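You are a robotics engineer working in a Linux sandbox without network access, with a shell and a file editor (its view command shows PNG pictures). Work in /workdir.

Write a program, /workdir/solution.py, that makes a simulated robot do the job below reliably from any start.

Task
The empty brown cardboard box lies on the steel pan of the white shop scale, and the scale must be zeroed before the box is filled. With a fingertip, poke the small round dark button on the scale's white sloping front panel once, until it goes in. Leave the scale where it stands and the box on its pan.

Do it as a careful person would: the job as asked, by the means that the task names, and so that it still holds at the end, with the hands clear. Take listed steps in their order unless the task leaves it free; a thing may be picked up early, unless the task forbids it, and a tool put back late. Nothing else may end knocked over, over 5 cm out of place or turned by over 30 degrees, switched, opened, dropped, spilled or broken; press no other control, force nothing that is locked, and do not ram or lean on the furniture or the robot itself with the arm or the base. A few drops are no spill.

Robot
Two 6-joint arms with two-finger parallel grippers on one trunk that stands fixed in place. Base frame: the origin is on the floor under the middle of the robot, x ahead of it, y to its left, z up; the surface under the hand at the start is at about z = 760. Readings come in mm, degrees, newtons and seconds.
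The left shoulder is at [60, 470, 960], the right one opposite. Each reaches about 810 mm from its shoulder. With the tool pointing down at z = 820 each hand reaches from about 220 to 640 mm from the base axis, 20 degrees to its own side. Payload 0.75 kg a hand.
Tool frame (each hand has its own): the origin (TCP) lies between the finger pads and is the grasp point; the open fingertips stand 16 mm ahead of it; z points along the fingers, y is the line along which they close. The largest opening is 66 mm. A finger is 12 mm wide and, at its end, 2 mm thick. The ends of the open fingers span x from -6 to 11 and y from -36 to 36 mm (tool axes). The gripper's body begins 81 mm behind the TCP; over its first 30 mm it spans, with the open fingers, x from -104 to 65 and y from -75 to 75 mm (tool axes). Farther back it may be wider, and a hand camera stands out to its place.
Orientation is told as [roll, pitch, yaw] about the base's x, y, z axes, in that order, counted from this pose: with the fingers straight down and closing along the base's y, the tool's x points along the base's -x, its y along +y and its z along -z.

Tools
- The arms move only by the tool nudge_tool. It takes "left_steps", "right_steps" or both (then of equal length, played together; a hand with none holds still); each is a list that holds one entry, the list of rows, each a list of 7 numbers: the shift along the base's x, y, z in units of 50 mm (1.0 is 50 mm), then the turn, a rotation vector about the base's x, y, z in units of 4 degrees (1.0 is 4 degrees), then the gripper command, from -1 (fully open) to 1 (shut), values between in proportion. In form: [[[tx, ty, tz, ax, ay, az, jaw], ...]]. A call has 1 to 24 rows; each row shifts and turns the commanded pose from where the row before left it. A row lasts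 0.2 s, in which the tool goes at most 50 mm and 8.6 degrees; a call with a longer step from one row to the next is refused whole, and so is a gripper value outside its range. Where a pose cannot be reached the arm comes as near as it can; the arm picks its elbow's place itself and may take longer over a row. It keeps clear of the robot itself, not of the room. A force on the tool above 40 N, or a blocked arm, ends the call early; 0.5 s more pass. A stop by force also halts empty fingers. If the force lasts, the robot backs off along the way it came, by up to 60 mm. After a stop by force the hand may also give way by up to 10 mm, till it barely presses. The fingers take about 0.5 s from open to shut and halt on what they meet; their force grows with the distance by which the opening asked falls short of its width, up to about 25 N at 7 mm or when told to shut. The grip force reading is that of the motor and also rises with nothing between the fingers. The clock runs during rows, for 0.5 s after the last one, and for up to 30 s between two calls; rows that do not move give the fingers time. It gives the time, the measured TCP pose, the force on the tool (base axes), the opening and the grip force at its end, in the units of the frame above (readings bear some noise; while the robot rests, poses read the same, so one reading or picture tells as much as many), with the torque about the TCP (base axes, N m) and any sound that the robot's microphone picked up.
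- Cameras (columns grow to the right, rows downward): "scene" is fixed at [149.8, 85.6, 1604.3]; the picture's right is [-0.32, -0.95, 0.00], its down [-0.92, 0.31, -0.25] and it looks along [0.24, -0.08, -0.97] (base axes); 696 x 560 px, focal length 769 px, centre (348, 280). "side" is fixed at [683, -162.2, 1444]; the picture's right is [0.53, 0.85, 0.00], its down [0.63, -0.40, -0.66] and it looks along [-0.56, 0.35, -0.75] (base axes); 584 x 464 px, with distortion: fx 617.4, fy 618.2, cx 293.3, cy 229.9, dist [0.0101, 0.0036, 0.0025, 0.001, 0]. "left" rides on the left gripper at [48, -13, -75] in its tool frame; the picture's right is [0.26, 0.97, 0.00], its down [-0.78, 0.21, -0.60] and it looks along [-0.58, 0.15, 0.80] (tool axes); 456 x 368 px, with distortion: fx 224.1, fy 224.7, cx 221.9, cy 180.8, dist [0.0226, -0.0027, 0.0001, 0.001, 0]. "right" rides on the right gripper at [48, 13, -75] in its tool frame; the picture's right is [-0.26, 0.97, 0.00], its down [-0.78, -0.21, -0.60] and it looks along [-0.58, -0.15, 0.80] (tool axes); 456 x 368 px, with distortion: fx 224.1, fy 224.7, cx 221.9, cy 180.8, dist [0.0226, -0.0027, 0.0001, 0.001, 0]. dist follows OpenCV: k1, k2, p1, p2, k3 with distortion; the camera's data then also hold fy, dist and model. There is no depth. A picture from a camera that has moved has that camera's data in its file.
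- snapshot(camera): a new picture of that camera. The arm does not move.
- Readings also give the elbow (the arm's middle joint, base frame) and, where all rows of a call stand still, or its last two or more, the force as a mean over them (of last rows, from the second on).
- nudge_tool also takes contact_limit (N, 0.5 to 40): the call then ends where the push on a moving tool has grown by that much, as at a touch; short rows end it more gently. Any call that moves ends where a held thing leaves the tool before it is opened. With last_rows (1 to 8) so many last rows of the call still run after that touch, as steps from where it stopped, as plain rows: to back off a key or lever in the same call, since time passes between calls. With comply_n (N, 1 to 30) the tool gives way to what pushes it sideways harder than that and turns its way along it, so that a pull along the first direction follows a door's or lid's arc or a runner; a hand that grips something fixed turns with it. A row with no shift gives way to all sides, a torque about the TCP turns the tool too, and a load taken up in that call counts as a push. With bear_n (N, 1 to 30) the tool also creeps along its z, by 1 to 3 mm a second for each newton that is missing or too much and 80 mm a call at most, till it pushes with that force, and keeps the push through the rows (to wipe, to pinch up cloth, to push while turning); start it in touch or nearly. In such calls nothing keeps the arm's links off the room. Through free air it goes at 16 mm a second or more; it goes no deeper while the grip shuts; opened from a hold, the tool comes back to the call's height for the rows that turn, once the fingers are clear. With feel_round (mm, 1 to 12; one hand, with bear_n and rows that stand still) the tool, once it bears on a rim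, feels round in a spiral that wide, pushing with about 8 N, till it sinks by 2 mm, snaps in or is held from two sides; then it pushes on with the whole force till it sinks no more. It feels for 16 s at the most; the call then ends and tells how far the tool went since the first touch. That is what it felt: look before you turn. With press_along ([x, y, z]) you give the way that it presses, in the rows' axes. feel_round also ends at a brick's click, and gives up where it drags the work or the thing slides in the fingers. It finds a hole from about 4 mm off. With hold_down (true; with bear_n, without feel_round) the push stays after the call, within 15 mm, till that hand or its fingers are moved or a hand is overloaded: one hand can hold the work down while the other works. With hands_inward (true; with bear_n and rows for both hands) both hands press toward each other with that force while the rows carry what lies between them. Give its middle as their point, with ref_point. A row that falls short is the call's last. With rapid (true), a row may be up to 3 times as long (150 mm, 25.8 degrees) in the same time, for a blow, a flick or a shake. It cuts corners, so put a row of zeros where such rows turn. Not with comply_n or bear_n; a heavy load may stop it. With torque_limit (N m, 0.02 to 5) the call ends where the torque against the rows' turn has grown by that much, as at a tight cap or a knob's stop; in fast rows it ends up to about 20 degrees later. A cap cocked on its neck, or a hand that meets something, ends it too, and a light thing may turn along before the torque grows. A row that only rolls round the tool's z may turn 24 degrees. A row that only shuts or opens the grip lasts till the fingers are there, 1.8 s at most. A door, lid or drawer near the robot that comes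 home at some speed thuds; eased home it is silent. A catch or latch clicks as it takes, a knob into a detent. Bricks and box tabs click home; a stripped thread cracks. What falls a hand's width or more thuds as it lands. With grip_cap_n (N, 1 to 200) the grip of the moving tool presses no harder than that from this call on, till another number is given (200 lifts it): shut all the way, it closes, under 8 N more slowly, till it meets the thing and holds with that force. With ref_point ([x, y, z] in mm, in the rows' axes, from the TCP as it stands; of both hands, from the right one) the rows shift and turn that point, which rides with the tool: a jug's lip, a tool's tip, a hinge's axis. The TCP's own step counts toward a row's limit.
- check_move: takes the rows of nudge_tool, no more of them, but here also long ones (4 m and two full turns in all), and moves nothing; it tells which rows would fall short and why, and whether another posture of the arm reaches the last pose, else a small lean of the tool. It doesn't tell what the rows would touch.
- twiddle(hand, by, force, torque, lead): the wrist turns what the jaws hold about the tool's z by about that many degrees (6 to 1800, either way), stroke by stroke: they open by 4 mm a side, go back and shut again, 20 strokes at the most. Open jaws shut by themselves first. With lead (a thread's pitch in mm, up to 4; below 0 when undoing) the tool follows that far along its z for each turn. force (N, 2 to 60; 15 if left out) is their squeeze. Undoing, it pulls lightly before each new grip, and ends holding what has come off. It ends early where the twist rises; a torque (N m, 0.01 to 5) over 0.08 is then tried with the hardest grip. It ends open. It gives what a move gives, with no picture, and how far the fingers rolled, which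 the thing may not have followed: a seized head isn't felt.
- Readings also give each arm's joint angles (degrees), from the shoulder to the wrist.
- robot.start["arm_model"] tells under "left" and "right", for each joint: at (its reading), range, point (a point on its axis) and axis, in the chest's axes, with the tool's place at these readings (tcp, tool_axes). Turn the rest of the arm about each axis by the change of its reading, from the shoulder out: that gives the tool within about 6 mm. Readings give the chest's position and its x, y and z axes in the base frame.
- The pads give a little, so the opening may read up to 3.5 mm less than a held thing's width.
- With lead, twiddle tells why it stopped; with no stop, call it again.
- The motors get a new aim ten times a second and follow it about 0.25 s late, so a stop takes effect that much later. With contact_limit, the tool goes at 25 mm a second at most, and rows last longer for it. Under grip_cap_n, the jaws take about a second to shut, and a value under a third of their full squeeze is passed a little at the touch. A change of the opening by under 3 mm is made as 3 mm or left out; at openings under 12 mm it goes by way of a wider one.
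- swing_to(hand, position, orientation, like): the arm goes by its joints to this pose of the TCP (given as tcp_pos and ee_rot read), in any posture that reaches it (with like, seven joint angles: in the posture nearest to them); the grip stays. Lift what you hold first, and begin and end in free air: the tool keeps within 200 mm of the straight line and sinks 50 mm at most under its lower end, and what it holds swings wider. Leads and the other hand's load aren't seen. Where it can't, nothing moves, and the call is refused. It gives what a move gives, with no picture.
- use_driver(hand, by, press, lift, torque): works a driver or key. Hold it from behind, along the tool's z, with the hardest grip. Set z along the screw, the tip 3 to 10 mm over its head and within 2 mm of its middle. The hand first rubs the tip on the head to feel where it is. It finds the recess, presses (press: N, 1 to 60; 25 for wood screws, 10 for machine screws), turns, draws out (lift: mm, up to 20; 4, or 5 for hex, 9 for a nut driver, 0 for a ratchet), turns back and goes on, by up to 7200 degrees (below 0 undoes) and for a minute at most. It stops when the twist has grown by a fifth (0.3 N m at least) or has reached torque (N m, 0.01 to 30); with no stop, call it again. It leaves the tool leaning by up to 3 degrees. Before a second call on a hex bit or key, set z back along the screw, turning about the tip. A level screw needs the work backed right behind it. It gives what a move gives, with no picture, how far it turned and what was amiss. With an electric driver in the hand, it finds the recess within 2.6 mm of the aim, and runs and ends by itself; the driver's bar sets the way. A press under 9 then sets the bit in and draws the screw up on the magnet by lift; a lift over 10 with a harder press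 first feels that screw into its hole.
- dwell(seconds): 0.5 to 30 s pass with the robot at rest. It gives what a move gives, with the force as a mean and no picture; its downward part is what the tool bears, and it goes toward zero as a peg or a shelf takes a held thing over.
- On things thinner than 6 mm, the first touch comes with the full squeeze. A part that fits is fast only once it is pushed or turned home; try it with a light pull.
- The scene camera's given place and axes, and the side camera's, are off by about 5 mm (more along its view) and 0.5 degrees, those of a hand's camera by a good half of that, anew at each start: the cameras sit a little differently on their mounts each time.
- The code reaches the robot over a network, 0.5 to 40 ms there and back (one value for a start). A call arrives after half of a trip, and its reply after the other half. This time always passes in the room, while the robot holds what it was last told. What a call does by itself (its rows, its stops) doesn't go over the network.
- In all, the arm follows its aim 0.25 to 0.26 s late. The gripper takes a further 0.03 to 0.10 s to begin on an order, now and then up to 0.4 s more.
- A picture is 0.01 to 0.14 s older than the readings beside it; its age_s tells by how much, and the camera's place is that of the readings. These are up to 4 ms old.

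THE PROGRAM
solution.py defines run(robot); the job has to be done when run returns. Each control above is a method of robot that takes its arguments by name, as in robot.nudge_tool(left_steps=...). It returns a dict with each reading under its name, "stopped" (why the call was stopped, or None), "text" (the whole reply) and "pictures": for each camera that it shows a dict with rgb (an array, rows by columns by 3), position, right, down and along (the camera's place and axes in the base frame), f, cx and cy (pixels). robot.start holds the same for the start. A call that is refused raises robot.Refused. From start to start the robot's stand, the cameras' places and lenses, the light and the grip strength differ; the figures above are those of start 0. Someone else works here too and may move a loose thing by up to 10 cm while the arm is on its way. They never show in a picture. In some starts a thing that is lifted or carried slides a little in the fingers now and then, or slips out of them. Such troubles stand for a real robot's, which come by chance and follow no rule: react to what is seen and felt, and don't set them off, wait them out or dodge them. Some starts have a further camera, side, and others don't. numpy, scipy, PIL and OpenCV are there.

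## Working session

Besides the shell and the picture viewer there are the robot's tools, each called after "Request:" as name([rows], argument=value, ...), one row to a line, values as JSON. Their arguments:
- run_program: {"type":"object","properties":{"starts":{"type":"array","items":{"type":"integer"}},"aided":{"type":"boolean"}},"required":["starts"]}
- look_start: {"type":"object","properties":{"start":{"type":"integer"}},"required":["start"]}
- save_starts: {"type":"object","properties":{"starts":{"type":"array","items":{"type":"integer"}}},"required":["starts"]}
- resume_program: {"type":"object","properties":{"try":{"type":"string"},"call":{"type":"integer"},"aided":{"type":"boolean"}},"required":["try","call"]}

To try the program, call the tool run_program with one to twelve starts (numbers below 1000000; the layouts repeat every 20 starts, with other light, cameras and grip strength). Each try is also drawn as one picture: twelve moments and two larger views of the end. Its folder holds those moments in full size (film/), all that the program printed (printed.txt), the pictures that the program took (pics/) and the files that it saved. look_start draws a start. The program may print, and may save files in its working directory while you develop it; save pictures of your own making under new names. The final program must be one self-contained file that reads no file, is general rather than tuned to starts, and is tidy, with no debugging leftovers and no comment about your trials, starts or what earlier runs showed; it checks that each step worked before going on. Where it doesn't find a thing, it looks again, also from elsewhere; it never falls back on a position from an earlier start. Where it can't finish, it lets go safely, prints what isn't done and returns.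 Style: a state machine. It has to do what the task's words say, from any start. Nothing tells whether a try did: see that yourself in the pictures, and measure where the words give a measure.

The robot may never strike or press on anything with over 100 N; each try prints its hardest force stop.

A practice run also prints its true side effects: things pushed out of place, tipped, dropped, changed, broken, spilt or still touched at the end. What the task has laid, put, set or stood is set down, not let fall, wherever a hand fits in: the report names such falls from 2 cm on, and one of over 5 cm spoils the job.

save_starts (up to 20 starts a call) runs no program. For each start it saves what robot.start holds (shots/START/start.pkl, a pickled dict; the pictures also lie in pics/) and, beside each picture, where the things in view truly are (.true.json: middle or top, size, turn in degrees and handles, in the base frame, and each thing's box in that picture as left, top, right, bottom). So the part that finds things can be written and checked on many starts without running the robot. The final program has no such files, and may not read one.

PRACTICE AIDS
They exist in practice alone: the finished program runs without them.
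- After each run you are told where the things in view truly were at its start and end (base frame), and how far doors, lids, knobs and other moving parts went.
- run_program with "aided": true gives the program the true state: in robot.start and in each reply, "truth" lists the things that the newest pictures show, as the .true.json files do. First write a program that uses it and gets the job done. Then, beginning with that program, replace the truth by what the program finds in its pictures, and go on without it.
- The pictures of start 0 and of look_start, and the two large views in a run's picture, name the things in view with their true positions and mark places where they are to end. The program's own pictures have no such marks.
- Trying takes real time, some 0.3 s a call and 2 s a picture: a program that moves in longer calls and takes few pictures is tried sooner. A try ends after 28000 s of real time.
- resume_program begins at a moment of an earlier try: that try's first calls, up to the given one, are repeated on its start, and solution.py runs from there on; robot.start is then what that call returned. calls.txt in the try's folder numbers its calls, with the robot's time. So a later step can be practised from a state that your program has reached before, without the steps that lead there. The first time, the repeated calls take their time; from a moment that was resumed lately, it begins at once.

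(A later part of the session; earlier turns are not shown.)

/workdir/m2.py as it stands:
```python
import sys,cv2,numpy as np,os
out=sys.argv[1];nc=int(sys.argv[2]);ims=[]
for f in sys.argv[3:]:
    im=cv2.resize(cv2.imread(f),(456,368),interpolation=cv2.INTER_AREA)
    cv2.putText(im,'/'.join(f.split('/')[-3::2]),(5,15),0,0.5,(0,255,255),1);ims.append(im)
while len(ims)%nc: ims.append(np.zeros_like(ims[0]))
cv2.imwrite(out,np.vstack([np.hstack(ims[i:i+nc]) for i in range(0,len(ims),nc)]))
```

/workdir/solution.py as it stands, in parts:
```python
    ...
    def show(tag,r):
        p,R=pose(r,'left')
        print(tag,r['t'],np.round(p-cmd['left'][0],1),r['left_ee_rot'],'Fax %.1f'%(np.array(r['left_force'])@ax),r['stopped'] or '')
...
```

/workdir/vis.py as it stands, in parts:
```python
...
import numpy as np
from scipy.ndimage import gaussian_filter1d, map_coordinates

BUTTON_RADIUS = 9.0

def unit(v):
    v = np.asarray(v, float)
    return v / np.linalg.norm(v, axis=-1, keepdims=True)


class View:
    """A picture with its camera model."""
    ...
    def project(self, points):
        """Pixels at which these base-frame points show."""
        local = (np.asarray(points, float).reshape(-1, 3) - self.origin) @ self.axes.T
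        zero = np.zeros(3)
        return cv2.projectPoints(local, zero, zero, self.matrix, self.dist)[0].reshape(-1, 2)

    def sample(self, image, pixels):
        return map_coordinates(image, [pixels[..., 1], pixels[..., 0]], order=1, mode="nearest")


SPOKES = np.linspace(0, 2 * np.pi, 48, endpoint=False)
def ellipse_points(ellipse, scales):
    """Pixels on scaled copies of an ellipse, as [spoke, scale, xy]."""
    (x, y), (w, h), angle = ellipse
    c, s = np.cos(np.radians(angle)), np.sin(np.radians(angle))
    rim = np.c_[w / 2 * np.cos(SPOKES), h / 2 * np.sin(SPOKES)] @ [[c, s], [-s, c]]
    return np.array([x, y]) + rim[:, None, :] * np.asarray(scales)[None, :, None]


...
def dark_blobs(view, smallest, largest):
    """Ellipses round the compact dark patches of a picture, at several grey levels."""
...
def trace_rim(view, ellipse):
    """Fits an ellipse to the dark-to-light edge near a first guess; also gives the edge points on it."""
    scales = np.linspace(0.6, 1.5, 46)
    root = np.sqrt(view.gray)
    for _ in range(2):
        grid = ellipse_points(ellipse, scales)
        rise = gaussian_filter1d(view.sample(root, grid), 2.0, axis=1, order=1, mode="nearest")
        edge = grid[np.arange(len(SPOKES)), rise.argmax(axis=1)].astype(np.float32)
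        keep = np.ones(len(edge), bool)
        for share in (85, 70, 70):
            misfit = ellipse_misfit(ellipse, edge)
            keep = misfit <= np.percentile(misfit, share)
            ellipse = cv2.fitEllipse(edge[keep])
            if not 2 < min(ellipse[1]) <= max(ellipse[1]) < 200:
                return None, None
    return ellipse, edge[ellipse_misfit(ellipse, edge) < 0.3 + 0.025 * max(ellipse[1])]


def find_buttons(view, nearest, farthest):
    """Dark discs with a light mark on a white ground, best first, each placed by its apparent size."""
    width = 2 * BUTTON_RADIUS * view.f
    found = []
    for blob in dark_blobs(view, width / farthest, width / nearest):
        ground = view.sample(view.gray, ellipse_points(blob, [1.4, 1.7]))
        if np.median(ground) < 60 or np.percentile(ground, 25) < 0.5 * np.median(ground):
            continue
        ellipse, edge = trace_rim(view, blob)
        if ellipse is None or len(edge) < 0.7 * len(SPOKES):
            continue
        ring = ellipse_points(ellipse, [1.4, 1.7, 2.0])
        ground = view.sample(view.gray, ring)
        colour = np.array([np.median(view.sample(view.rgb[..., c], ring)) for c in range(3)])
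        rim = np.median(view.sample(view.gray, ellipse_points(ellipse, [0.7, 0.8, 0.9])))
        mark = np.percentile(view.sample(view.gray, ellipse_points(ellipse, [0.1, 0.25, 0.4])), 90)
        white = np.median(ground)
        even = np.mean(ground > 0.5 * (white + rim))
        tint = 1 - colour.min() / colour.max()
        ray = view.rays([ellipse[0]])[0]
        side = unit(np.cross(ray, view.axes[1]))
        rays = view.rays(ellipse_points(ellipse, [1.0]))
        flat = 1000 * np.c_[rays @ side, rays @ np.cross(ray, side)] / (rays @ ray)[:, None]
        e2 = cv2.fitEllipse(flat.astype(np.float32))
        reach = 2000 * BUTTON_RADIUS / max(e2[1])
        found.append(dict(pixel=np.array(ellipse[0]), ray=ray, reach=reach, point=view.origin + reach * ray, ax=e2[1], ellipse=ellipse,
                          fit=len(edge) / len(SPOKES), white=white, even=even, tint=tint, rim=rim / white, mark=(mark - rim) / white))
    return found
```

```bash
cd /workdir; python3 - <<'E'
s=open('vis.py').read()
s=s[:s.index('def find_buttons')]
s=s.replace("from scipy.ndimage import gaussian_filter1d, map_coordinates","from scipy.ndimage import gaussian_filter, gaussian_filter1d, map_coordinates")
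s=s.replace("BUTTON_RADIUS = 9.0","BUTTON_RADIUS = 8.9\nTIP_AHEAD = 16.0\nTIP_HALF_WIDTH = 6.0\nUP = np.array([0.0, 0.0, 1.0])")
s=s.replace("        keep = np.ones(len(edge), bool)\n","")
s+='''def disc_centre(view, ellipse):
    """The button's place in the base frame, from its direction and its apparent width."""
    ray = view.rays([ellipse[0]])[0]
    side = unit(np.cross(ray, view.axes[1]))
    rim = view.rays(ellipse_points(ellipse, [1.0]))
    head_on = 1000 * np.c_[rim @ side, rim @ np.cross(ray, side)] / (rim @ ray)[:, None]
    width = max(cv2.fitEllipse(head_on.astype(np.float32))[1]) / 1000
    return view.origin + ray * 2 * BUTTON_RADIUS / width


def find_buttons(view, nearest, farthest, clear=0.95):
    """Places of the dark discs with a light mark on a white ground, the clearest first."""
    width = 2 * BUTTON_RADIUS * view.f
    found = []
    for blob in dark_blobs(view, width / farthest, width / nearest):
        if np.percentile(view.sample(view.gray, ellipse_points(blob, [1.4, 1.7])), 30) < 70:
            continue
        ellipse, edge = trace_rim(view, blob)
        if ellipse is None:
            continue
        ring = ellipse_points(ellipse, [1.4, 1.7, 2.0])
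        ground = view.sample(view.gray, ring)
        white = np.median(ground)
        colour = [np.median(view.sample(view.rgb[..., c], ring)) for c in range(3)]
        dark = np.median(view.sample(view.gray, ellipse_points(ellipse, [0.7, 0.8, 0.9])))
        mark = np.percentile(view.sample(view.gray, ellipse_points(ellipse, [0.1, 0.25, 0.4])), 90)
        roundness = len(edge) / len(SPOKES)
        evenness = np.mean(ground > 0.4 * white + 0.6 * dark)
        if (roundness > clear - 0.05 and evenness > clear and white > 100 and dark < 0.65 * white
                and mark - dark > 0.2 * white and min(colour) > 0.8 * max(colour)):
            found.append((roundness + evenness + (mark - dark) / white, disc_centre(view, ellipse)))
    return [place for _, place in sorted(found, key=lambda entry: -entry[0])]


def panel_heading(view, button):
    """Azimuth from the scale's front to its back: square to the long level edges round the button."""
    span = np.arange(-120.0, 120.0, 1.5)
    x, y = np.meshgrid(span, span, indexing="ij")
    pixels = view.project(button + np.stack([x, y, 0 * x], axis=-1)).reshape(*x.shape, 2)
    shown = np.all((pixels > 5) & (pixels < np.array(view.gray.shape[::-1]) - 5), axis=-1)
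    dx, dy = np.gradient(gaussian_filter(view.sample(view.gray, pixels), 1.5))
    angle = (np.degrees(np.arctan2(dy, dx)) + 90) % 180 - 90
    votes, bins = np.histogram(angle, 80, (-40, 40), weights=(dx ** 2 + dy ** 2) * shown)
    return bins[gaussian_filter1d(votes, 1.5).argmax()] + 0.5


def tip_shift(view, tcp, axes):
    """How far the shut fingertips show from where the camera's data put them (tool axes), or None."""
    corner = tcp + axes @ [TIP_HALF_WIDTH, 0, TIP_AHEAD]
    col, row = np.round(view.project(corner)[0]).astype(int)
    half = int(0.1 * view.f)
    patch = cv2.GaussianBlur(view.gray, (0, 0), 0.7)[row - half:row + half + 1, col - half:col + half + 1]
    finger, ground = np.percentile(patch[-1], 25), np.median(patch[0])
    if ground < 2 * finger:
        return None
    _, labels = cv2.connectedComponents((patch < (finger + ground) / 2).astype(np.uint8))
    rows, cols = np.nonzero((labels == labels[-1, half]) & (labels > 0))
    if len(rows) == 0 or not 2 < rows.min() < 2 * half - 6:
        return None
    top = rows.min()
    widths = np.bincount(rows)[top:top + 6]
    if widths[1] > 12 or not 10 <= widths[5] <= 34:
        return None
    apex = [col - half + cols[rows <= top + 1].mean(), row - half + top - 0.5]
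    seen = view.origin + view.rays([apex])[0] * np.linalg.norm(corner - view.origin)
    return axes.T @ (seen - corner)


def display_text(view):
    """An upright, enlarged picture of the green figures on the scale's display, or None."""
    red, green, blue = np.moveaxis(view.rgb, 2, 0)
    ground = cv2.morphologyEx(green, cv2.MORPH_OPEN, np.ones((13, 13), np.uint8))
    glow = gaussian_filter(green - np.maximum(red, blue), 2.5)
    strokes = (ground < 90) & (green - ground > 90) & (glow > 12)
    count, labels = cv2.connectedComponents(cv2.dilate(strokes.astype(np.uint8), np.ones((13, 13), np.uint8)))
    if count < 2:
        return None
    rows, cols = np.nonzero(strokes & (labels == np.bincount(labels[strokes]).argmax()))
    if len(rows) < 25:
        return None
    ray = view.rays([[cols.mean(), rows.mean()]])[0]
    right = unit(np.cross(ray, UP))
    down = np.cross(ray, right)
    rays = view.rays(np.c_[cols, rows])
    margin, step = 3 / view.f, 0.25 / view.f
    u, v = np.meshgrid(*(np.arange((rays @ a).min() - margin, (rays @ a).max() + margin, step)
                         for a in (right, down)))
    points = view.origin + 500 * (ray + u[..., None] * right + v[..., None] * down)
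    return view.sample(view.gray, view.project(points).reshape(*u.shape, 2))


def shows_zero(text):
    """True for a lone 0 before the unit, False for more figures, None where it isn't legible."""
    ink = text > (np.percentile(text, 10) + np.percentile(text, 98)) / 2
    _, labels, stats, _ = cv2.connectedComponentsWithStats(ink.astype(np.uint8))
    glyphs = [k for k in range(1, len(stats)) if stats[k, cv2.CC_STAT_HEIGHT] > 0.35 * len(text)]
    if len(glyphs) < 2:
        return None
    glyphs.sort(key=lambda k: stats[k, cv2.CC_STAT_LEFT])
    rows, cols = np.nonzero(np.isin(labels, glyphs[:-1]))
    figure = text[rows.min():rows.max() + 1, cols.min():cols.max() + 1]
    height, width = figure.shape
    if width > height:
        return False
    waist = figure[int(0.35 * height):int(0.65 * height)]
    third = width // 3
    sides = np.minimum(waist[:, :third].max(axis=1), waist[:, -third:].max(axis=1))
    hollow = waist[:, third:-third].min(axis=1)
    return True if np.all(hollow < 0.85 * sides) else None
'''
open('vis.py','w').write(s)
E
cat > t1.py <<'E'
import pickle,json,glob,os,time,numpy as np,importlib,sys
vis=importlib.import_module(sys.argv[1])
E={};H={};t0=time.time();n=0
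for i in sorted(map(int,os.listdir('shots'))):
    if not os.path.exists(f'shots/{i}/start.pkl'): continue
    s=pickle.load(open(f'shots/{i}/start.pkl','rb'))
    B=[t for t in json.load(open(f'shots/{i}/pics/000_scene.true.json'))['things'] if 'tare' in t['name']]
    B=np.array(B[0]['handles'][0])
    for cam,p in s['pictures'].items():
        v=vis.View(p); n+=1
        F=vis.find_buttons(v,*((400,1400) if cam in('scene','side') else (80,500)))
        good=[f for f in F if np.linalg.norm(v.project(f)-v.project(B))<40 and np.linalg.norm(f-B)<120]
        bad=[f for f in F if not any(f is g for g in good)]
        if bad: print('false',i,cam,np.round(bad[0]),'first' if bad[0] is F[0] else '')
        if good: E.setdefault(cam,[]).append(good[0]-B); H.setdefault(cam,[]).append(vis.panel_heading(v,good[0]))
        elif cam=='scene': print('miss',i,cam)
print(n//4,'starts',round((time.time()-t0)/n,3),'s per picture')
for c in E: print(c,len(E[c]),'err min',np.round(np.min(E[c],0)),'mean',np.round(np.mean(E[c],0)),'max',np.round(np.max(E[c],0)),'heading',np.percentile(H[c],[0,10,50,90,100]))
E
python3 t1.py vis
cat > t2.py <<'E'
import pickle,numpy as np,vis
from scipy.spatial.transform import Rotation as Ro
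R0=np.diag([-1.,1,-1])
for s in (1,3,8,9,10,15):
    B,log=pickle.load(open(f'runs/005_start{s}/log.pkl','rb'))
    o=[];sh=[];D=[]
    for tag,r in log:
        if not tag.startswith('s_'): continue
        v=vis.View(r['pictures']['left']);p=np.array(r['left_tcp_pos']);R=Ro.from_euler('xyz',r['left_ee_rot'],degrees=True).as_matrix()@R0
        if tag in('s_before','s_after'):
            t=vis.display_text(v);D.append(None if t is None else vis.shows_zero(t));continue
        F=vis.find_buttons(v,70,400,0.75);ts=vis.tip_shift(v,p,R)
        sh.append(None if ts is None else np.round(ts,1).tolist())
        o.append(tag[2:]+':'+(str(np.round(R.T@(F[0]-B),1)) if F else '-'))
    print(s,*o,D);print('     ',sh)
E
python3 t2.py
```

```text
false 7 side [467. -23. 715.] first
false 30 side [481.  78. 722.] 
miss 37 scene
58 starts 0.078 s per picture
scene 57 err min [ -9. -10. -38.] mean [  2.   1. -10.] max [20. 19. 15.] heading [-0.5 -0.5 -0.5  0.5  1.5]
right 7 err min [-13. -11. -22.] mean [-3.  6. -7.] max [10. 24.  9.] heading [-21.5 -21.5 -19.5   1.9   2.5]
left 13 err min [-15. -25. -21.] mean [ 6. -1. -6.] max [35. 11.  6.] heading [-1.5 -0.3 17.5 20.3 22.5]
side 48 err min [-30. -32. -84.] mean [ -4.  -3. -17.] max [13. 40. 10.] heading [-1.5 -0.5  0.5  0.5  0.5]Traceback (most recent call last):
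  File "/workdir/t2.py", line 9, in <module>
    v=vis.View(r['pictures']['left']);p=np.array(r['left_tcp_pos']);R=Ro.from_euler('xyz',r['left_ee_rot'],degrees=True).as_matrix()@R0
                                                 ~^^^^^^^^^^^^^^^^
KeyError: 'left_tcp_pos'
```

```bash
cd /workdir; sed -i "s/        if not tag.startswith('s_'): continue/        if not tag.startswith('s_'): q=r; continue/; s/r\['left_tcp_pos'\]/q['left_tcp_pos']/; s/r\['left_ee_rot'\]/q['left_ee_rot']/" t2.py; python3 t2.py; python3 m2.py v/a.png 3 shots/37/pics/000_scene.png shots/7/pics/000_side.png shots/30/pics/000_side.png
```

```text
1 d130:[ 6.4 -1.6 -8.9] d70:[ 2.9 -1.  -1.7] d40:[ 2.7  0.1 -1.7] d28:- touch:- [False, True]
      [None, [-0.7, -0.3, -0.3], [-0.3, 0.2, -0.2], [0.3, 0.1, 0.1], None]
3 d130:[ 5.2 11.9  8.8] d70:[3.4 9.7 3.9] d40:[0.9 9.8 6.9] d28:- touch:- [False, True]
      [[5.3, -10.5, 3.3], [3.8, -2.0, 2.0], [3.8, -1.9, 1.9], None, None]
8 d130:[-4.9  1.9  6.9] d70:[-3.6  0.7  6.2] d40:- d28:[ 2. -1. -4.] touch:- [False, False]
      [[1.6, -9.3, 1.6], [1.4, -0.7, 0.7], None, [1.1, -0.8, 0.6], [1.2, -0.0, 0.5]]
9 d130:[-0.2  2.1 -6.8] d70:[-0.6  0.9 -3.4] d40:[ 0.5  0.4 -4.6] d28:- touch:- [False, True]
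      [[1.5, -9.9, 1.5], [3.7, 0.4, 1.6], [3.6, 0.5, 1.5], None, [3.7, 0.6, 1.6]]
10 d130:[ 5.2 -7.3 -5.7] d70:[ 5.7 -7.3 -5.7] d40:- d28:- touch:- [False, True]
      [None, [4.1, -4.2, 2.3], None, None, None]
15 d130:[  0.  -23.3 -12.3] d70:[  2.8 -19.2 -14.3] d40:[  7.8 -17.6 -22.1] d28:[  8.8 -16.6 -21.2] touch:[  8.5 -16.  -19.4] [False, False]
      [[3.2, -9.0, 2.3], [-0.2, -1.7, 0.1], [-0.4, -1.4, 0.0], [-0.4, -1.4, -0.0], [-0.4, -1.5, 0.0]]
```

View /workdir/v/a.png

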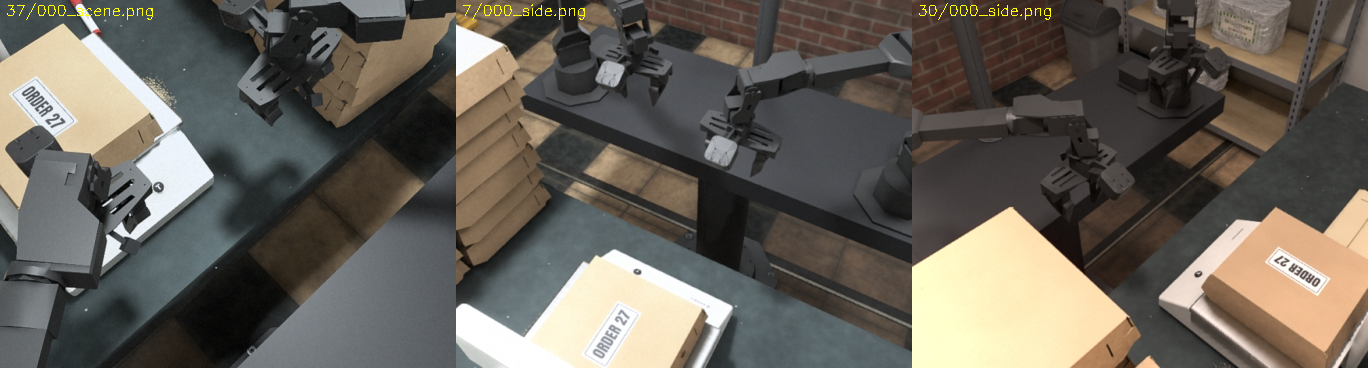

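```bash
cd /workdir; cat > t3.py <<'E'
import pickle,os,numpy as np,vis,cv2
from scipy.spatial.transform import Rotation as Ro
R0=np.diag([-1.,1,-1])
out=[]
for h in('left','right'):
    M=[]
    for i in os.listdir('shots'):
        if not os.path.exists(f'shots/{i}/start.pkl'): continue
        s=pickle.load(open(f'shots/{i}/start.pkl','rb'));v=vis.View(s['pictures'][h]);M.append(v.gray<33)
    m=np.mean(M,0);im=cv2.cvtColor(cv2.resize((255-255*m[90:200,120:330]).astype(np.uint8),None,fx=4,fy=4,interpolation=cv2.INTER_CUBIC),cv2.COLOR_GRAY2BGR)
    cs,_=cv2.findContours((im[...,0]<128).astype(np.uint8),cv2.RETR_LIST,1);cv2.drawContours(im,cs,-1,(0,255,0),1)
    p=np.array(s[h+'_tcp_pos']);R=Ro.from_euler('xyz',s[h+'_ee_rot'],degrees=True).as_matrix()@R0
    for y in(-33,33):
        for x in(-6,0,6,11):
            q=(v.project(p+R@[x,y,16])[0]-[120,90]+.5)*4;cv2.circle(im,tuple(map(int,q)),3,(0,0,255),-1)
    out.append(im)
cv2.imwrite('v/a.png',np.hstack(out))
import re
src=open('vis.py').read()
for name,dom,est in [('sqrt max','np.sqrt(view.gray)','max'),('sqrt min','np.sqrt(view.gray)','min'),('log max','np.log(view.gray+5)','max'),('log min','np.log(view.gray+5)','min'),('log mean','np.log(view.gray+5)','np.mean')]:
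    g={};exec(src.replace('np.sqrt(view.gray)',dom).replace('width = max(cv2','width = %s(cv2'%est),g)
    print(name,end=': ')
    for s in (1,3,8,9,10,15):
        B,log=pickle.load(open(f'runs/005_start{s}/log.pkl','rb'));o=[]
        for tag,r in log:
            if tag.startswith('s_d'):
                F=g['find_buttons'](vis.View(r['pictures']['left']),70,400,0.75)
                o.append(round((F[0]-B)@[.51,0,-.86]) if F else None)
        print(o,end=' ')
    print()
E
python3 t3.py
```

```text
sqrt max: [-9, -2, -2, None] [9, 4, 7, None] [7, 6, None, -4] [-7, -3, -5, None] [-5, -6, None, None] [-12, -14, -22, -21] 
sqrt min: [4, 2, 2, None] [14, 14, 13, None] [15, 15, None, 10] [13, 7, 8, None] [5, 3, None, None] [-6, -8, -10, -8] 
log max: [-4, -2, -2, None] [11, 5, 7, None] [8, 6, None, 7] [-3, -1, -1, None] [-2, -6, None, None] [-11, -11, -11, -11] 
log min: [5, 3, 4, None] [17, 17, 15, None] [19, 16, None, 14] [17, 10, 9, None] [9, 4, None, None] [-6, -8, -9, -8] 
log mean: [0, 1, 1, None] [14, 11, 11, None] [14, 11, None, 10] [6, 4, 4, None] [3, -1, None, None] [-9, -9, -10, -10] 
```

View /workdir/v/a.png

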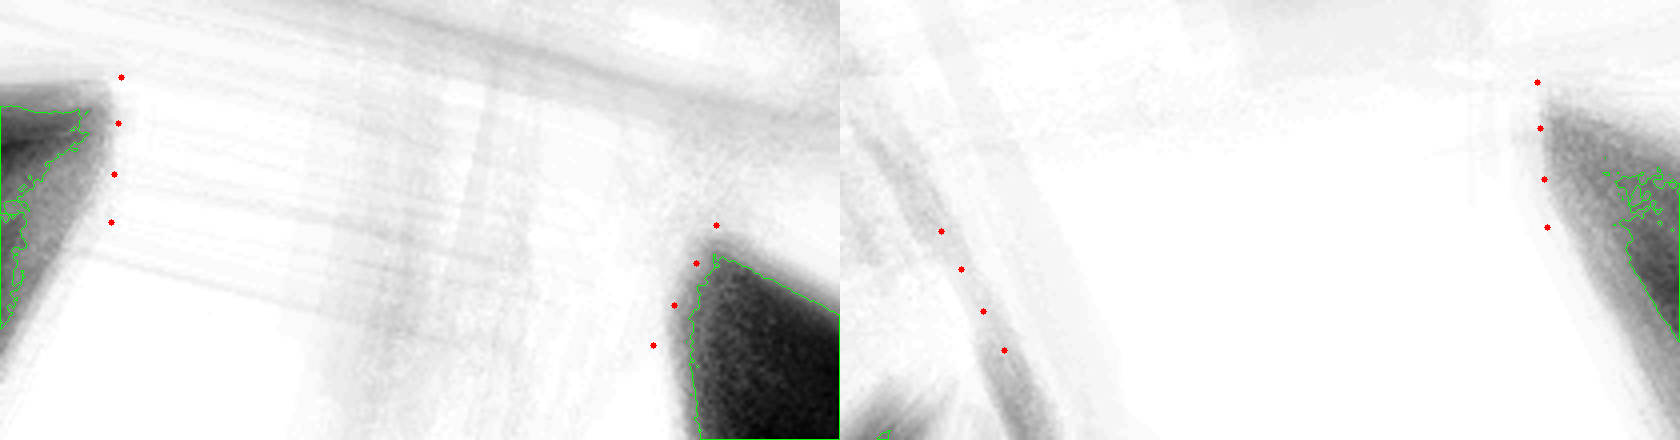

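```bash
cd /workdir; cat > final.py <<'E'
"""Zero the shop scale by poking its tare button once with the shut fingertips.

A fixed camera gives the button's rough place. The hand's camera, which sees button and
fingertips in one picture, guides the approach. The fingertips then advance in small steps
until the button clicks, and the scale's display is read to confirm the zero.
Lengths are in mm, angles in degrees, forces in N.
"""
from enum import Enum, auto

import cv2
import numpy as np
from scipy.ndimage import gaussian_filter, gaussian_filter1d, map_coordinates
from scipy.spatial.transform import Rotation

# The robot
FINGERS_DOWN = np.diag([-1.0, 1.0, -1.0])
UP = np.array([0.0, 0.0, 1.0])
OPEN, SHUT = -1.0, 1.0
TIP = np.array([2.5, 0.0, 16.0])          # middle of the shut fingertips, tool frame
TIP_CORNER = np.array([8.5, 0.0, 16.0])   # their corner that faces the hand's camera
REST = np.array([200.0, 180.0, 1080.0])   # left hand drawn back over the robot's own deck
SEARCH_POSTS = ((300, 170, 1030), (300, 30, 1030), (390, 60, 1030), (380, 170, 1030))
BENCH_Z = 760.0

# The scale
BUTTON_RADIUS = 9.0
PANEL_SLOPE = 31.0

# The poke
LEANS = ((20, 0), (0, 0), (30, 6), (38, 12))   # turn away from the shoulder, added tilt
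SIGHT_GAP = 160.0
LOOK_GAPS = (75.0, 50.0, 32.0)
CLOSING_GAPS = (21.0, 12.0, 9.0, 6.0)
POKE_STEP = 4.0
MAX_PUSH = 12.0
MAX_DEPTH = 18.0
MAX_ATTEMPTS = 5
DISPLAY_POSTS = ((-20, 40, 55), (-20, 40, 55), (30, 70, 60), (-70, 0, 60))   # ahead, aside, tilt

SPOKES = np.linspace(0, 2 * np.pi, 48, endpoint=False)


def unit(v):
    return v / np.linalg.norm(v, axis=-1, keepdims=True)


def tool_axes(azimuth, tilt):
    """Axes (as columns) of a tool tilted from straight down toward that azimuth."""
    return Rotation.from_euler("yz", [-tilt, azimuth], degrees=True).as_matrix() @ FINGERS_DOWN


# ---------------------------------------------------------------- seeing

class View:
    """A picture with its camera model."""

    def __init__(self, picture):
        self.rgb = np.asarray(picture["rgb"], np.float32)
        self.gray = self.rgb.mean(axis=2)
        self.origin = np.asarray(picture["position"], float)
        self.axes = np.array([picture[k] for k in ("right", "down", "along")], float)
        self.f = float(picture["f"])
        self.matrix = np.array([[self.f, 0, picture["cx"]],
                                [0, picture.get("fy", self.f), picture["cy"]],
                                [0, 0, 1]], float)
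        self.dist = np.asarray(picture.get("dist", np.zeros(5)), float)

    def rays(self, pixels):
        """Unit vectors, in base axes, through these pixels."""
        pixels = np.asarray(pixels, float).reshape(-1, 1, 2)
        flat = cv2.undistortPoints(pixels, self.matrix, self.dist).reshape(-1, 2)
        return unit(np.c_[flat, np.ones(len(flat))] @ self.axes)

    def project(self, points):
        """Pixels at which these base-frame points show."""
        local = (points.reshape(-1, 3) - self.origin) @ self.axes.T
        pixels, _ = cv2.projectPoints(local, np.zeros(3), np.zeros(3), self.matrix, self.dist)
        return pixels.reshape(*points.shape[:-1], 2)


def sample(image, pixels):
    return map_coordinates(image, [pixels[..., 1], pixels[..., 0]], order=1, mode="nearest")


def ellipse_points(ellipse, scales):
    """Pixels on scaled copies of an ellipse, indexed by spoke and scale."""
    centre, (w, h), angle = ellipse
    c, s = np.cos(np.radians(angle)), np.sin(np.radians(angle))
    rim = np.c_[w / 2 * np.cos(SPOKES), h / 2 * np.sin(SPOKES)] @ [[c, s], [-s, c]]
    return np.asarray(centre) + rim[:, None, :] * np.asarray(scales)[None, :, None]


def ellipse_misfit(ellipse, pixels):
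    """Rough distance of pixels from an ellipse."""
    centre, (w, h), angle = ellipse
    c, s = np.cos(np.radians(angle)), np.sin(np.radians(angle))
    local = (pixels - centre) @ [[c, -s], [s, c]] / [w / 2, h / 2]
    return np.abs(np.linalg.norm(local, axis=1) - 1) * (w + h) / 4


def dark_blobs(view, smallest, largest):
    """Ellipses round the compact dark patches that lie on a light ground."""
    smooth = cv2.GaussianBlur(view.gray, (0, 0), 0.7)
    blobs = []
    for level in range(40, 240, 20):
        mask = (smooth < level).astype(np.uint8)
        contours, tree = cv2.findContours(mask, cv2.RETR_CCOMP, cv2.CHAIN_APPROX_NONE)
        for k, contour in enumerate(contours):
            is_hole = tree[0, k, 3] >= 0
            if is_hole or not 2 * smallest <= len(contour) <= 8 * largest:
                continue
            hull = cv2.convexHull(contour)
            if len(hull) < 6:
                continue
            centre, (w, h), angle = cv2.fitEllipse(hull)
            blob = (centre, (w + 1, h + 1), angle)
            if (smallest <= max(blob[1]) <= largest and min(blob[1]) > 0.35 * max(blob[1])
                    and np.percentile(sample(smooth, ellipse_points(blob, [1.4, 1.7])), 30) > 70):
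                blobs.append(blob)
    return blobs


def trace_rim(view, ellipse):
    """Fits an ellipse to the dark-to-light edge near a guess; also gives the share of edge on it."""
    brightness = np.log(view.gray + 5)
    for _ in range(2):
        grid = ellipse_points(ellipse, np.linspace(0.6, 1.5, 46))
        rise = gaussian_filter1d(sample(brightness, grid), 2.0, axis=1, order=1, mode="nearest")
        edge = grid[np.arange(len(SPOKES)), rise.argmax(axis=1)].astype(np.float32)
        for share in (85, 70, 70):
            misfit = ellipse_misfit(ellipse, edge)
            ellipse = cv2.fitEllipse(edge[misfit <= np.percentile(misfit, share)])
            if not all(2 < size < 200 for size in ellipse[1]):
                return ellipse, 0.0
    return ellipse, np.mean(ellipse_misfit(ellipse, edge) < 0.3 + 0.025 * max(ellipse[1]))


def button_score(view, ellipse, clear):
    """Rates an ellipse as a dark disc with a light mark on white ground; 0 if it is none.

    At least the share `clear` of the ground round it has to be light.
    """
    ring = ellipse_points(ellipse, [1.4, 1.7, 2.0])
    ground = sample(view.gray, ring)
    white = np.median(ground)
    colour = [np.median(sample(view.rgb[..., c], ring)) for c in range(3)]
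    dark = np.median(sample(view.gray, ellipse_points(ellipse, [0.7, 0.8, 0.9])))
    mark = np.percentile(sample(view.gray, ellipse_points(ellipse, [0.1, 0.25, 0.4])), 90)
    evenness = np.mean(ground > 0.4 * white + 0.6 * dark)
    if (evenness > clear and white > 100 and min(colour) > 0.8 * max(colour)
            and dark < 0.65 * white and mark - dark > 0.2 * white):
        return evenness + (mark - dark) / white
    return 0.0


def disc_centre(view, ellipse):
    """The button's place in the base frame, from its direction and its apparent width."""
    ray = view.rays(ellipse[0])[0]
    side = unit(np.cross(ray, view.axes[1]))
    rim = view.rays(ellipse_points(ellipse, [1.0]))
    head_on = view.f * np.c_[rim @ side, rim @ np.cross(ray, side)] / (rim @ ray)[:, None]
    lost_to_blur = 0.4
    width = max(cv2.fitEllipse(head_on.astype(np.float32))[1]) + lost_to_blur
    return view.origin + ray * 2 * BUTTON_RADIUS * view.f / width


def best_button(view, guesses, clear, plausible):
    """The plausible place that looks most like the button, or None."""
    best, best_score = None, 0.0
    for guess in guesses:
        ellipse, roundness = trace_rim(view, guess)
        if roundness < clear - 0.05:
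            continue
        score = roundness * button_score(view, ellipse, clear)
        if score > best_score:
            place = disc_centre(view, ellipse)
            if plausible(place):
                best, best_score = place, score
    return best


def find_button(view, nearest, farthest):
    """Searches the whole picture for the button, on a panel low over the bench."""
    width = 2 * BUTTON_RADIUS * view.f
    blobs = dark_blobs(view, width / farthest, width / nearest)
    return best_button(view, blobs, 0.93, lambda place: 0 < place[2] - BENCH_Z < 150)


def track_button(view, expected):
    """Finds the button close to where it is expected, even with the fingertips next to it."""
    distance = np.linalg.norm(expected - view.origin)
    width = 2 * BUTTON_RADIUS * view.f / distance
    guesses = [(view.project(expected), (width, width), 0.0)] + dark_blobs(view, 0.7 * width, 1.4 * width)
    return best_button(view, guesses, 0.7, lambda place: np.linalg.norm(place - expected) < 0.14 * distance)


def panel_heading(view, button, last_row=np.inf):
    """Azimuth from the scale's front to its back: square to the long level edges near the button."""
    span = np.arange(-120.0, 120.0, 1.5)
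    x, y = np.meshgrid(span, span, indexing="ij")
    pixels = view.project(button + np.stack([x, y, 0 * x], axis=-1))
    height, width = view.gray.shape
    shown = np.all((pixels > 5) & (pixels < [width - 5, min(height, last_row) - 5]), axis=-1)
    dx, dy = np.gradient(gaussian_filter(sample(view.gray, pixels), 1.5))
    angle = (np.degrees(np.arctan2(dy, dx)) + 90) % 180 - 90
    votes, bins = np.histogram(angle, 80, (-40, 40), weights=(dx ** 2 + dy ** 2) * shown)
    return bins[gaussian_filter1d(votes, 1.5).argmax()] + 0.5 if votes.any() else 0.0


def tip_shift(view, tcp, axes):
    """How far the shut fingertips show from where the camera's data put them (tool axes), or None.

    Against the white panel their outline is a roof, whose two slopes meet at the tip's corner.
    """
    corner = tcp + axes @ TIP_CORNER
    col, row = np.round(view.project(corner)).astype(int)
    half = int(0.12 * view.f)
    patch = cv2.GaussianBlur(view.gray, (0, 0), 0.7)[row - half:row + half + 1, col - half:col + half + 1]
    finger, ground = np.percentile(patch[-1], 25), np.median(patch[:half // 2])
    if ground < 2 * finger:
        return None
    light = patch > (finger + ground) / 2
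    outline = len(patch) - 0.5 - light[::-1].argmax(axis=0)
    middle = np.arange(half // 3, len(outline) - half // 3)
    peak = middle[gaussian_filter1d(outline, 2)[middle].argmin()]
    slopes = []
    for side in (-1, 1):
        cols = peak + side * np.arange(3, 15)
        cols = cols[(cols >= 0) & (cols < len(outline))]
        line = np.polyfit(cols, outline[cols], 1)
        if not 0.25 < side * line[0] < 1.1 or np.abs(np.polyval(line, cols) - outline[cols]).max() > 1.2:
            return None
        slopes.append(line)
    x = (slopes[1][1] - slopes[0][1]) / (slopes[0][0] - slopes[1][0])
    ray = view.rays([col - half + x, row - half + np.polyval(slopes[0], x)])[0]
    return axes.T @ (view.origin + ray * np.linalg.norm(corner - view.origin) - corner)


def display_text(view):
    """An upright, enlarged picture of the green figures on the scale's display, or None."""
    red, green, blue = np.moveaxis(view.rgb, 2, 0)
    kernel = np.ones((13, 13), np.uint8)
    ground = cv2.morphologyEx(green, cv2.MORPH_OPEN, kernel)
    glow = gaussian_filter(green - np.maximum(red, blue), 2.5)
    strokes = (ground < 90) & (green - ground > 90) & (glow > 12)
    if not strokes.any():
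        return None
    _, groups = cv2.connectedComponents(cv2.dilate(strokes.astype(np.uint8), kernel))
    rows, cols = np.nonzero(strokes & (groups == np.bincount(groups[strokes]).argmax()))
    if len(rows) < 25:
        return None
    ray = view.rays([cols.mean(), rows.mean()])[0]
    right = unit(np.cross(ray, UP))
    down = np.cross(ray, right)
    rays = view.rays(np.c_[cols, rows])
    margin, step = 3 / view.f, 0.25 / view.f
    u, v = np.meshgrid(*(np.arange((rays @ a).min() - margin, (rays @ a).max() + margin, step)
                         for a in (right, down)))
    return sample(view.gray, view.project(view.origin + ray + u[..., None] * right + v[..., None] * down))


def shows_zero(view):
    """True if the display has a lone 0 before its unit, False for more figures, None if unreadable."""
    text = display_text(view)
    if text is None:
        return None
    ink = text > np.mean(np.percentile(text, [10, 98]))
    count, labels, stats, _ = cv2.connectedComponentsWithStats(ink.astype(np.uint8))
    glyphs = [k for k in range(1, count) if stats[k, cv2.CC_STAT_HEIGHT] > 0.35 * len(text)]
    if len(glyphs) < 2:
        return None
    glyphs.sort(key=lambda k: stats[k, cv2.CC_STAT_LEFT])
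    rows, cols = np.nonzero(np.isin(labels, glyphs[:-1]))
    figures = text[rows.min():rows.max() + 1, cols.min():cols.max() + 1]
    height, width = figures.shape
    if width > height:
        return False
    if width < 0.4 * height:
        return None
    waist = figures[int(0.35 * height):int(0.65 * height)]
    third = width // 3
    sides = np.minimum(waist[:, :third].max(axis=1), waist[:, -third:].max(axis=1))
    hollow = waist[:, third:-third].min(axis=1)
    return True if np.all(hollow < 0.85 * sides) else None


# ---------------------------------------------------------------- moving

class Arm:
    """One arm, with the pose it is commanded to (aim) and the pose it is read at."""

    def __init__(self, robot, name):
        self.robot, self.name = robot, name
        self.side = 1 if name == "left" else -1
        self.read(robot.start)
        self.aim, self.aim_axes = self.position, self.axes

    def read(self, reply):
        self.position = np.array(reply[self.name + "_tcp_pos"], float)
        turn = Rotation.from_euler("xyz", reply[self.name + "_ee_rot"], degrees=True)
        self.axes = turn.as_matrix() @ FINGERS_DOWN
        self.force = np.array(reply[self.name + "_force"], float)
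        self.opening = reply[self.name + "_opening"]

    def steps(self, position, axes, jaw, stride):
        shift = position - self.aim
        turn = Rotation.from_matrix(axes @ self.aim_axes.T).as_rotvec(degrees=True)
        count = int(np.clip(np.ceil(max(np.linalg.norm(shift) / stride, np.linalg.norm(turn) / 6)), 1, 24))
        row = [float(v) for v in (*shift / count / 50, *turn / count / 4, jaw)]
        return {self.name + "_steps": [[row] * count]}

    def reaches(self, position, axes):
        return "fall short" not in self.robot.check_move(**self.steps(position, axes, OPEN, 40))["text"]

    def move(self, position, axes, jaw, stride=35):
        """Moves in a straight line, at most `stride` a row, and gives the reply."""
        reply = self.robot.nudge_tool(**self.steps(position, axes, jaw, stride))
        self.read(reply)
        if reply["stopped"]:
            self.aim, self.aim_axes = self.position, self.axes
        else:
            self.aim, self.aim_axes = position, axes
        return reply

    def rest(self):
        """Draws the open hand back; tells whether it got there."""
        place = REST * [1, self.side, 1]
        for _ in range(3):
            if np.linalg.norm(self.position - place) > 30:
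                self.move(place, FINGERS_DOWN, OPEN)
        return np.linalg.norm(self.position - place) <= 30


# ---------------------------------------------------------------- the job

class State(Enum):
    PARK = auto()
    SURVEY = auto()
    SEARCH = auto()
    PLAN = auto()
    SIGHT = auto()
    AIM = auto()
    POKE = auto()
    WITHDRAW = auto()
    CONFIRM = auto()
    LEAVE = auto()
    END = auto()


class TareJob:
    """Each state has a method of its name, which acts, checks and gives the next state."""

    def __init__(self, robot):
        self.robot = robot
        self.arms = [Arm(robot, "left"), Arm(robot, "right")]
        self.attempts = 0
        self.arm = None           # the arm that pokes
        self.axes = None          # its tool's axes for the poke
        self.button = None        # the button's place as last seen
        self.heading = 0.0
        self.tip = TIP
        self.lead = np.zeros(3)   # how far the command has to run ahead of the soft arm
        self.close_in = False     # the fingertips are near the panel
        self.poked = False        # a poke was made and its result is still to be read
        self.clicked = False
        self.zeroed = False
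        self.trouble = None

    def run(self):
        state = State.PARK
        while state is not State.END:
            try:
                state = getattr(self, state.name.lower())()
            except self.robot.Refused as refusal:
                self.trouble = f"a move was refused ({refusal})"
                state = State.END if state is State.LEAVE else State.LEAVE
        if self.zeroed:
            print("Done: the button was poked and the display reads 0.")
        elif self.clicked:
            print(f"The button clicked, but the zero is not confirmed: {self.trouble}.")
        else:
            print(f"Not done, the scale is not zeroed: {self.trouble}.")

    # Helpers

    def look(self, camera):
        return View(self.robot.snapshot(camera=camera)["pictures"][camera])

    def fail(self, trouble, then):
        print(f"Attempt {self.attempts}: {trouble}.")
        self.trouble = trouble
        return then

    def standoff(self, gap):
        """The TCP's place when the fingertips stand that far before the button."""
        return self.button - self.axes @ (self.tip + [0, 0, gap])

    def offset(self):
        """Where the button lies from the fingertips, along the axes of the poke."""
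        return self.axes.T @ (self.button - self.arm.position - self.arm.axes @ self.tip)

    def advance(self, position, stride):
        """Moves the shut hand, listening for the button; tells whether the move ran to its end."""
        self.close_in = True
        reply = self.arm.move(position, self.axes, SHUT, stride)
        self.clicked |= "click" in str(reply.get("heard"))
        return not reply["stopped"]

    def steer(self, gap, stride):
        """Advances to that gap, and learns from where the arm comes to rest."""
        goal = self.standoff(gap)
        free = self.advance(goal + self.lead, stride)
        self.lead = np.clip(self.lead + 0.7 * (goal - self.arm.position), -12, 12)
        return free

    def back_off(self):
        if self.close_in:
            self.arm.move(self.arm.position - 120 * self.axes[:, 2], self.axes, SHUT)
            self.close_in = False

    # States

    def park(self):
        """Takes both hands out of the fixed cameras' view of the scale."""
        if self.attempts == MAX_ATTEMPTS:
            return State.LEAVE
        self.attempts += 1
        if not all([arm.rest() for arm in self.arms]):
            return self.fail("a hand could not be drawn back", State.PARK)
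        return State.SURVEY

    def survey(self):
        """Looks for the button with the fixed cameras."""
        for camera in ("scene", "side"):
            if camera in self.robot.start["pictures"]:
                view = self.look(camera)
                self.button = find_button(view, 400, 1400)
                if self.button is not None:
                    self.heading = panel_heading(view, self.button)
                    return State.PLAN
        return State.SEARCH

    def search(self):
        """Looks for the button with each hand's camera, from several places."""
        for arm in self.arms:
            for post in SEARCH_POSTS:
                arm.move(np.array(post, float) * [1, arm.side, 1], tool_axes(0, 15), OPEN)
                view = self.look(arm.name)
                self.button = find_button(view, 120, 500)
                if self.button is not None:
                    fingers_row = view.project(arm.position + arm.axes @ TIP_CORNER)[1] - 0.15 * view.f
                    self.heading = panel_heading(view, self.button, fingers_row)
                    arm.rest()
                    return State.PLAN
            arm.rest()
        return self.fail("no camera shows the button", State.PARK)

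    def plan(self):
        """Picks a hand, and a lean of it, with which the whole stroke is in reach."""
        self.tip, self.lead = TIP, np.zeros(3)
        for self.arm in sorted(self.arms, key=lambda arm: -arm.side * self.button[1]):
            for turn, tilt in LEANS:
                self.axes = tool_axes(self.heading - self.arm.side * turn, PANEL_SLOPE + tilt)
                if all(self.arm.reaches(self.standoff(gap), self.axes) for gap in (SIGHT_GAP, -2 * MAX_DEPTH)):
                    return State.SIGHT
        return self.fail("the button is out of reach", State.PARK)

    def sight(self):
        """Finds the button with the hand's own camera, from well above the panel."""
        for aside in (0, 40, -40):
            self.arm.move(self.standoff(SIGHT_GAP) + aside * self.axes[:, 1], self.axes, OPEN)
            seen = find_button(self.look(self.arm.name), 120, 500)
            if seen is not None:
                self.button = seen
                if np.linalg.norm(self.offset()[:2]) > 70:
                    return self.fail("the button is not where it was first seen", State.PARK)
                return State.AIM
        return self.fail("the hand's camera does not show the button", State.PARK)

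    def aim(self):
        """Closes in by stages, measuring button and fingertips anew at each."""
        shifts = []
        for gap in LOOK_GAPS:
            if not self.steer(gap, gap / 7):
                return self.fail("the approach was stopped", State.WITHDRAW)
            view = self.look(self.arm.name)
            seen = track_button(view, self.button)
            if seen is None:
                return self.fail("the button was lost from view", State.WITHDRAW)
            self.button = seen
            shift = tip_shift(view, self.arm.position, self.arm.axes)
            if shift is not None:
                shifts.append(shift)
                self.tip = TIP + np.median(shifts, axis=0)
        if not shifts or self.arm.opening > 3:
            return self.fail("the shut fingertips were not seen", State.WITHDRAW)
        return State.POKE

    def poke(self):
        """Lines up just before the button, then pushes straight on until it clicks."""
        self.poked = True
        for gap in CLOSING_GAPS:
            free = self.steer(gap, 3)
            miss = np.linalg.norm(self.offset()[:2])
            if self.clicked or not free or (gap <= CLOSING_GAPS[1] and miss < 2):
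                break
        if not self.clicked and (not free or miss > BUTTON_RADIUS / 2):
            return self.fail("the fingertips did not line up with the button", State.WITHDRAW)
        along = self.axes[:, 2]
        friction = self.arm.force
        for _ in range(12):
            push = (friction - self.arm.force) @ along
            if self.clicked or not free or push > MAX_PUSH or self.offset()[2] < -MAX_DEPTH:
                break
            free = self.advance(self.arm.aim + POKE_STEP * along, POKE_STEP / 2)
        if not self.clicked:
            return self.fail("the button gave no click", State.WITHDRAW)
        if free:
            self.advance(self.arm.aim + POKE_STEP / 2 * along, POKE_STEP)   # right down to its stop
        return State.WITHDRAW

    def withdraw(self):
        """Backs straight off the panel."""
        self.back_off()
        return State.CONFIRM if self.poked else State.PARK

    def confirm(self):
        """Reads the display from above the panel. A button that has clicked is not poked again."""
        self.poked = False
        level = Rotation.from_euler("z", self.heading, degrees=True)
        trouble = "the display could not be read"
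        for ahead, aside, tilt in DISPLAY_POSTS:
            post = self.button + level.apply([ahead, aside * self.arm.side, 235])
            axes = tool_axes(self.heading, tilt)
            if not self.arm.reaches(post, axes):
                continue
            self.arm.move(post, axes, OPEN)
            zero = shows_zero(self.look(self.arm.name))
            if zero:
                self.zeroed = True
                return State.LEAVE
            if zero is False:
                trouble = "the display still shows a weight"
        return self.fail(trouble, State.LEAVE if self.clicked else State.PARK)

    def leave(self):
        """Takes the hands clear of the scale."""
        self.back_off()
        for arm in self.arms:
            if not arm.rest():
                print(f"The {arm.name} hand could not be drawn back.")
        return State.END


def run(robot):
    TareJob(robot).run()
E
cat > devtail.py <<'E'


_adv = TareJob.advance
def _advance(self, position, stride):
    was = self.clicked
    ok = _adv(self, position, stride)
    self.dbg = getattr(self, 'dbg', []) + ['%s F%.0f%s' % (np.round(self.offset(), 1).tolist(), self.arm.force @ self.axes[:, 2], '*' if self.clicked else '')]
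    if self.clicked and not was:
        self.look(self.arm.name)
    return ok
TareJob.advance = _advance
def run(robot):
    j = TareJob(robot); j.run()
    print(j.arm.name, 'head', j.heading, 'tip', np.round(j.tip, 1), 'btn', np.round(j.button, 1), ' '.join(getattr(j, 'dbg', [])))
E
cat > t1.py <<'E'
import pickle,json,glob,os,time,numpy as np,final as vis
E={};H={};t0=time.time();n=0
for i in sorted(map(int,os.listdir('shots'))):
    if not os.path.exists(f'shots/{i}/start.pkl'): continue
    s=pickle.load(open(f'shots/{i}/start.pkl','rb'))
    B=[t for t in json.load(open(f'shots/{i}/pics/000_scene.true.json'))['things'] if 'tare' in t['name']]
    B=np.array(B[0]['handles'][0])
    for cam,p in s['pictures'].items():
        v=vis.View(p); n+=1
        f=vis.find_button(v,*((400,1400) if cam in('scene','side') else (120,500)))
        if f is None:
            if cam=='scene': print('miss',i,cam)
        elif np.linalg.norm(v.project(f)-v.project(B))>40: print('false',i,cam,np.round(f))
        else: E.setdefault(cam,[]).append(f-B); H.setdefault(cam,[]).append(vis.panel_heading(v,f,np.inf if cam in('scene','side') else 97))
print(n//4,'starts',round((time.time()-t0)/n,3),'s per picture')
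for c in E: print(c,len(E[c]),'err min',np.round(np.min(E[c],0)),'mean',np.round(np.mean(E[c],0)),'max',np.round(np.max(E[c],0)),'heading',np.percentile(H[c],[0,10,50,90,100]))
E
python3 t1.py
cat > t2.py <<'E'
import pickle,numpy as np,final as vis
from scipy.spatial.transform import Rotation as Ro
R0=np.diag([-1.,1,-1])
for s in (1,3,8,9,10,15):
    B,log=pickle.load(open(f'runs/005_start{s}/log.pkl','rb'))
    o=[];sh=[];D=[];F=None
    for tag,r in log:
        if not tag.startswith('s_'): q=r; continue
        v=vis.View(r['pictures']['left']);p=np.array(q['left_tcp_pos']);R=Ro.from_euler('xyz',q['left_ee_rot'],degrees=True).as_matrix()@R0
        if tag in('s_before','s_after'): D.append(vis.shows_zero(v));continue
        if tag=='s_touch': continue
        G=vis.find_button(v,120,500) if F is None else vis.track_button(v,F);ts=vis.tip_shift(v,p,R)
        F=F if G is None else G
        sh.append(None if ts is None else np.round(ts,1).tolist())
        o.append(tag[2:]+':'+(str(np.round(R.T@(G-B),1)) if G is not None else '-'))
    print(s,*o,D);print('     ',sh)
E
python3 t2.py
```

```text
miss 37 scene
58 starts 0.08 s per picture
scene 57 err min [-12. -10. -36.] mean [-0.  1. -5.] max [26. 21. 25.] heading [-2.5 -0.5 -0.5  0.5  0.5]
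right 8 err min [-14. -17. -18.] mean [-3.  2. -3.] max [17. 22. 19.] heading [-2.5  -0.75  2.    9.4  25.5 ]
left 13 err min [-13. -28. -19.] mean [ 5. -1. -5.] max [32. 11. 13.] heading [-32.5 -14.5   0.    1.5   2.5]
side 49 err min [-21. -27. -55.] mean [ -4.  -1. -14.] max [ 5. 21. 13.] heading [-1.5 -0.5  0.5  0.5  0.5]
1 d130:[ 5.9 -1.6 -6.7] d70:[ 3.3 -1.1 -2.9] d40:[ 2.9  0.  -2.5] d28:[ 2.8  0.  -3.1] [False, True]
      [None, [-2.3, -0.1, -1.0], [-2.2, 0.3, -1.0], [-2.4, 0.0, -1.1]]
3 d130:[ 6.  11.4  4.2] d70:[3.  9.9 5.2] d40:[1.4 9.6 5.4] d28:- [False, True]
      [None, [1.9, -1.7, 1.1], [1.9, -1.5, 1.0], [2.4, -1.6, 1.2]]
8 d130:[-4.6  1.8  5.8] d70:[-3.3  0.6  5.1] d40:[-2.6  0.3  6.3] d28:[-2.8  0.   6.9] [False, False]
      [None, [-0.3, -0.4, -0.1], None, [-0.8, -1.0, -0.2]]
9 d130:[-1.7  2.5 -0.6] d70:[-0.6  0.9 -2.9] d40:[-0.5  0.5 -2.4] d28:- [False, True]
      [None, [1.9, 0.8, 0.7], [1.6, 0.5, 0.6], None]
10 d130:[ 4.8 -7.2 -3.4] d70:[ 6.  -7.3 -6.6] d40:[ 5.7 -7.1 -3.4] d28:[ 10.4  -7.4 -15.2] [False, True]
      [None, [2.1, -3.8, 1.3], None, None]
15 d130:[  0.2 -23.3 -13.1] d70:[  2.3 -19.3 -13.1] d40:[  3.4 -18.1 -12.2] d28:[  4.4 -17.3 -12.1] [False, False]
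      [None, [-2.2, -1.7, -0.8], [-2.3, -1.0, -0.9], [-2.4, -1.1, -1.0]]
```

```bash
cd /workdir; python3 - <<'E'
s=open('final.py').read()
s=s.replace("LOOK_GAPS = (75.0, 50.0, 32.0)\nCLOSING_GAPS = (21.0, 12.0, 9.0, 6.0)","LOOKS = ((80.0, 30.0), (58.0, 12.0), (42.0, 10.0))   # gap, and how far off the last look may be\nCLOSING_GAPS = (25.0, 13.0, 10.0, 7.0)")
s=s.replace("def track_button(view, expected):","def track_button(view, expected, within):")
s=s.replace("""    distance = np.linalg.norm(expected - view.origin)
    width = 2 * BUTTON_RADIUS * view.f / distance
""","""    width = 2 * BUTTON_RADIUS * view.f / np.linalg.norm(expected - view.origin)
""")
s=s.replace("< 0.14 * distance)","< within)")
a=s.index("        for gap in LOOK_GAPS:");b=s.index("        if not shifts or")
s=s[:a]+'''        for gap, within in LOOKS:
            for farther in (0, 15, 30):
                if not self.steer(gap + farther, gap / 8):
                    return self.fail("the approach was stopped", State.WITHDRAW)
                view = self.look(self.arm.name)
                seen = track_button(view, self.button, within)
                if seen is not None:
                    break
            else:
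                return self.fail("the button was lost from view", State.WITHDRAW)
            self.button = seen
            shift = tip_shift(view, self.arm.position, self.arm.axes)
            if shift is not None:
                shifts.append(shift)
                self.tip = TIP + np.median(shifts, axis=0)
'''+s[b:]
open('final.py','w').write(s)
E
cat final.py devtail.py > solution.py; python3 -c "import solution"
cat > m4.py <<'E'
import sys,glob,cv2,numpy as np
R=[]
for d in sys.argv[2:]:
    fs=[f for f in sorted(glob.glob(f'runs/{d}/pics/*_left.png')+glob.glob(f'runs/{d}/pics/*_right.png')) if '/000_' not in f][-3:]
    ims=[]
    for k,f in enumerate(fs):
        im=cv2.imread(f)
        im=im[120:300,125:305] if k==2 else (255*(im[80:180,172:272]/255.)**(0.6 if k==1 else 1)).astype(np.uint8)
        im=cv2.resize(im,(200,200),interpolation=cv2.INTER_CUBIC);cv2.putText(im,d[4:],(3,14),0,0.5,(0,0,255),1);ims.append(im)
    while len(ims)<3: ims.append(np.zeros((200,200,3),np.uint8))
    R.append(np.hstack(ims))
while len(R)%3: R.append(R[0]*0)
cv2.imwrite(sys.argv[1],np.vstack([np.hstack(R[i:i+3]) for i in range(0,len(R),3)]))
E
```

```text
(no output)
```

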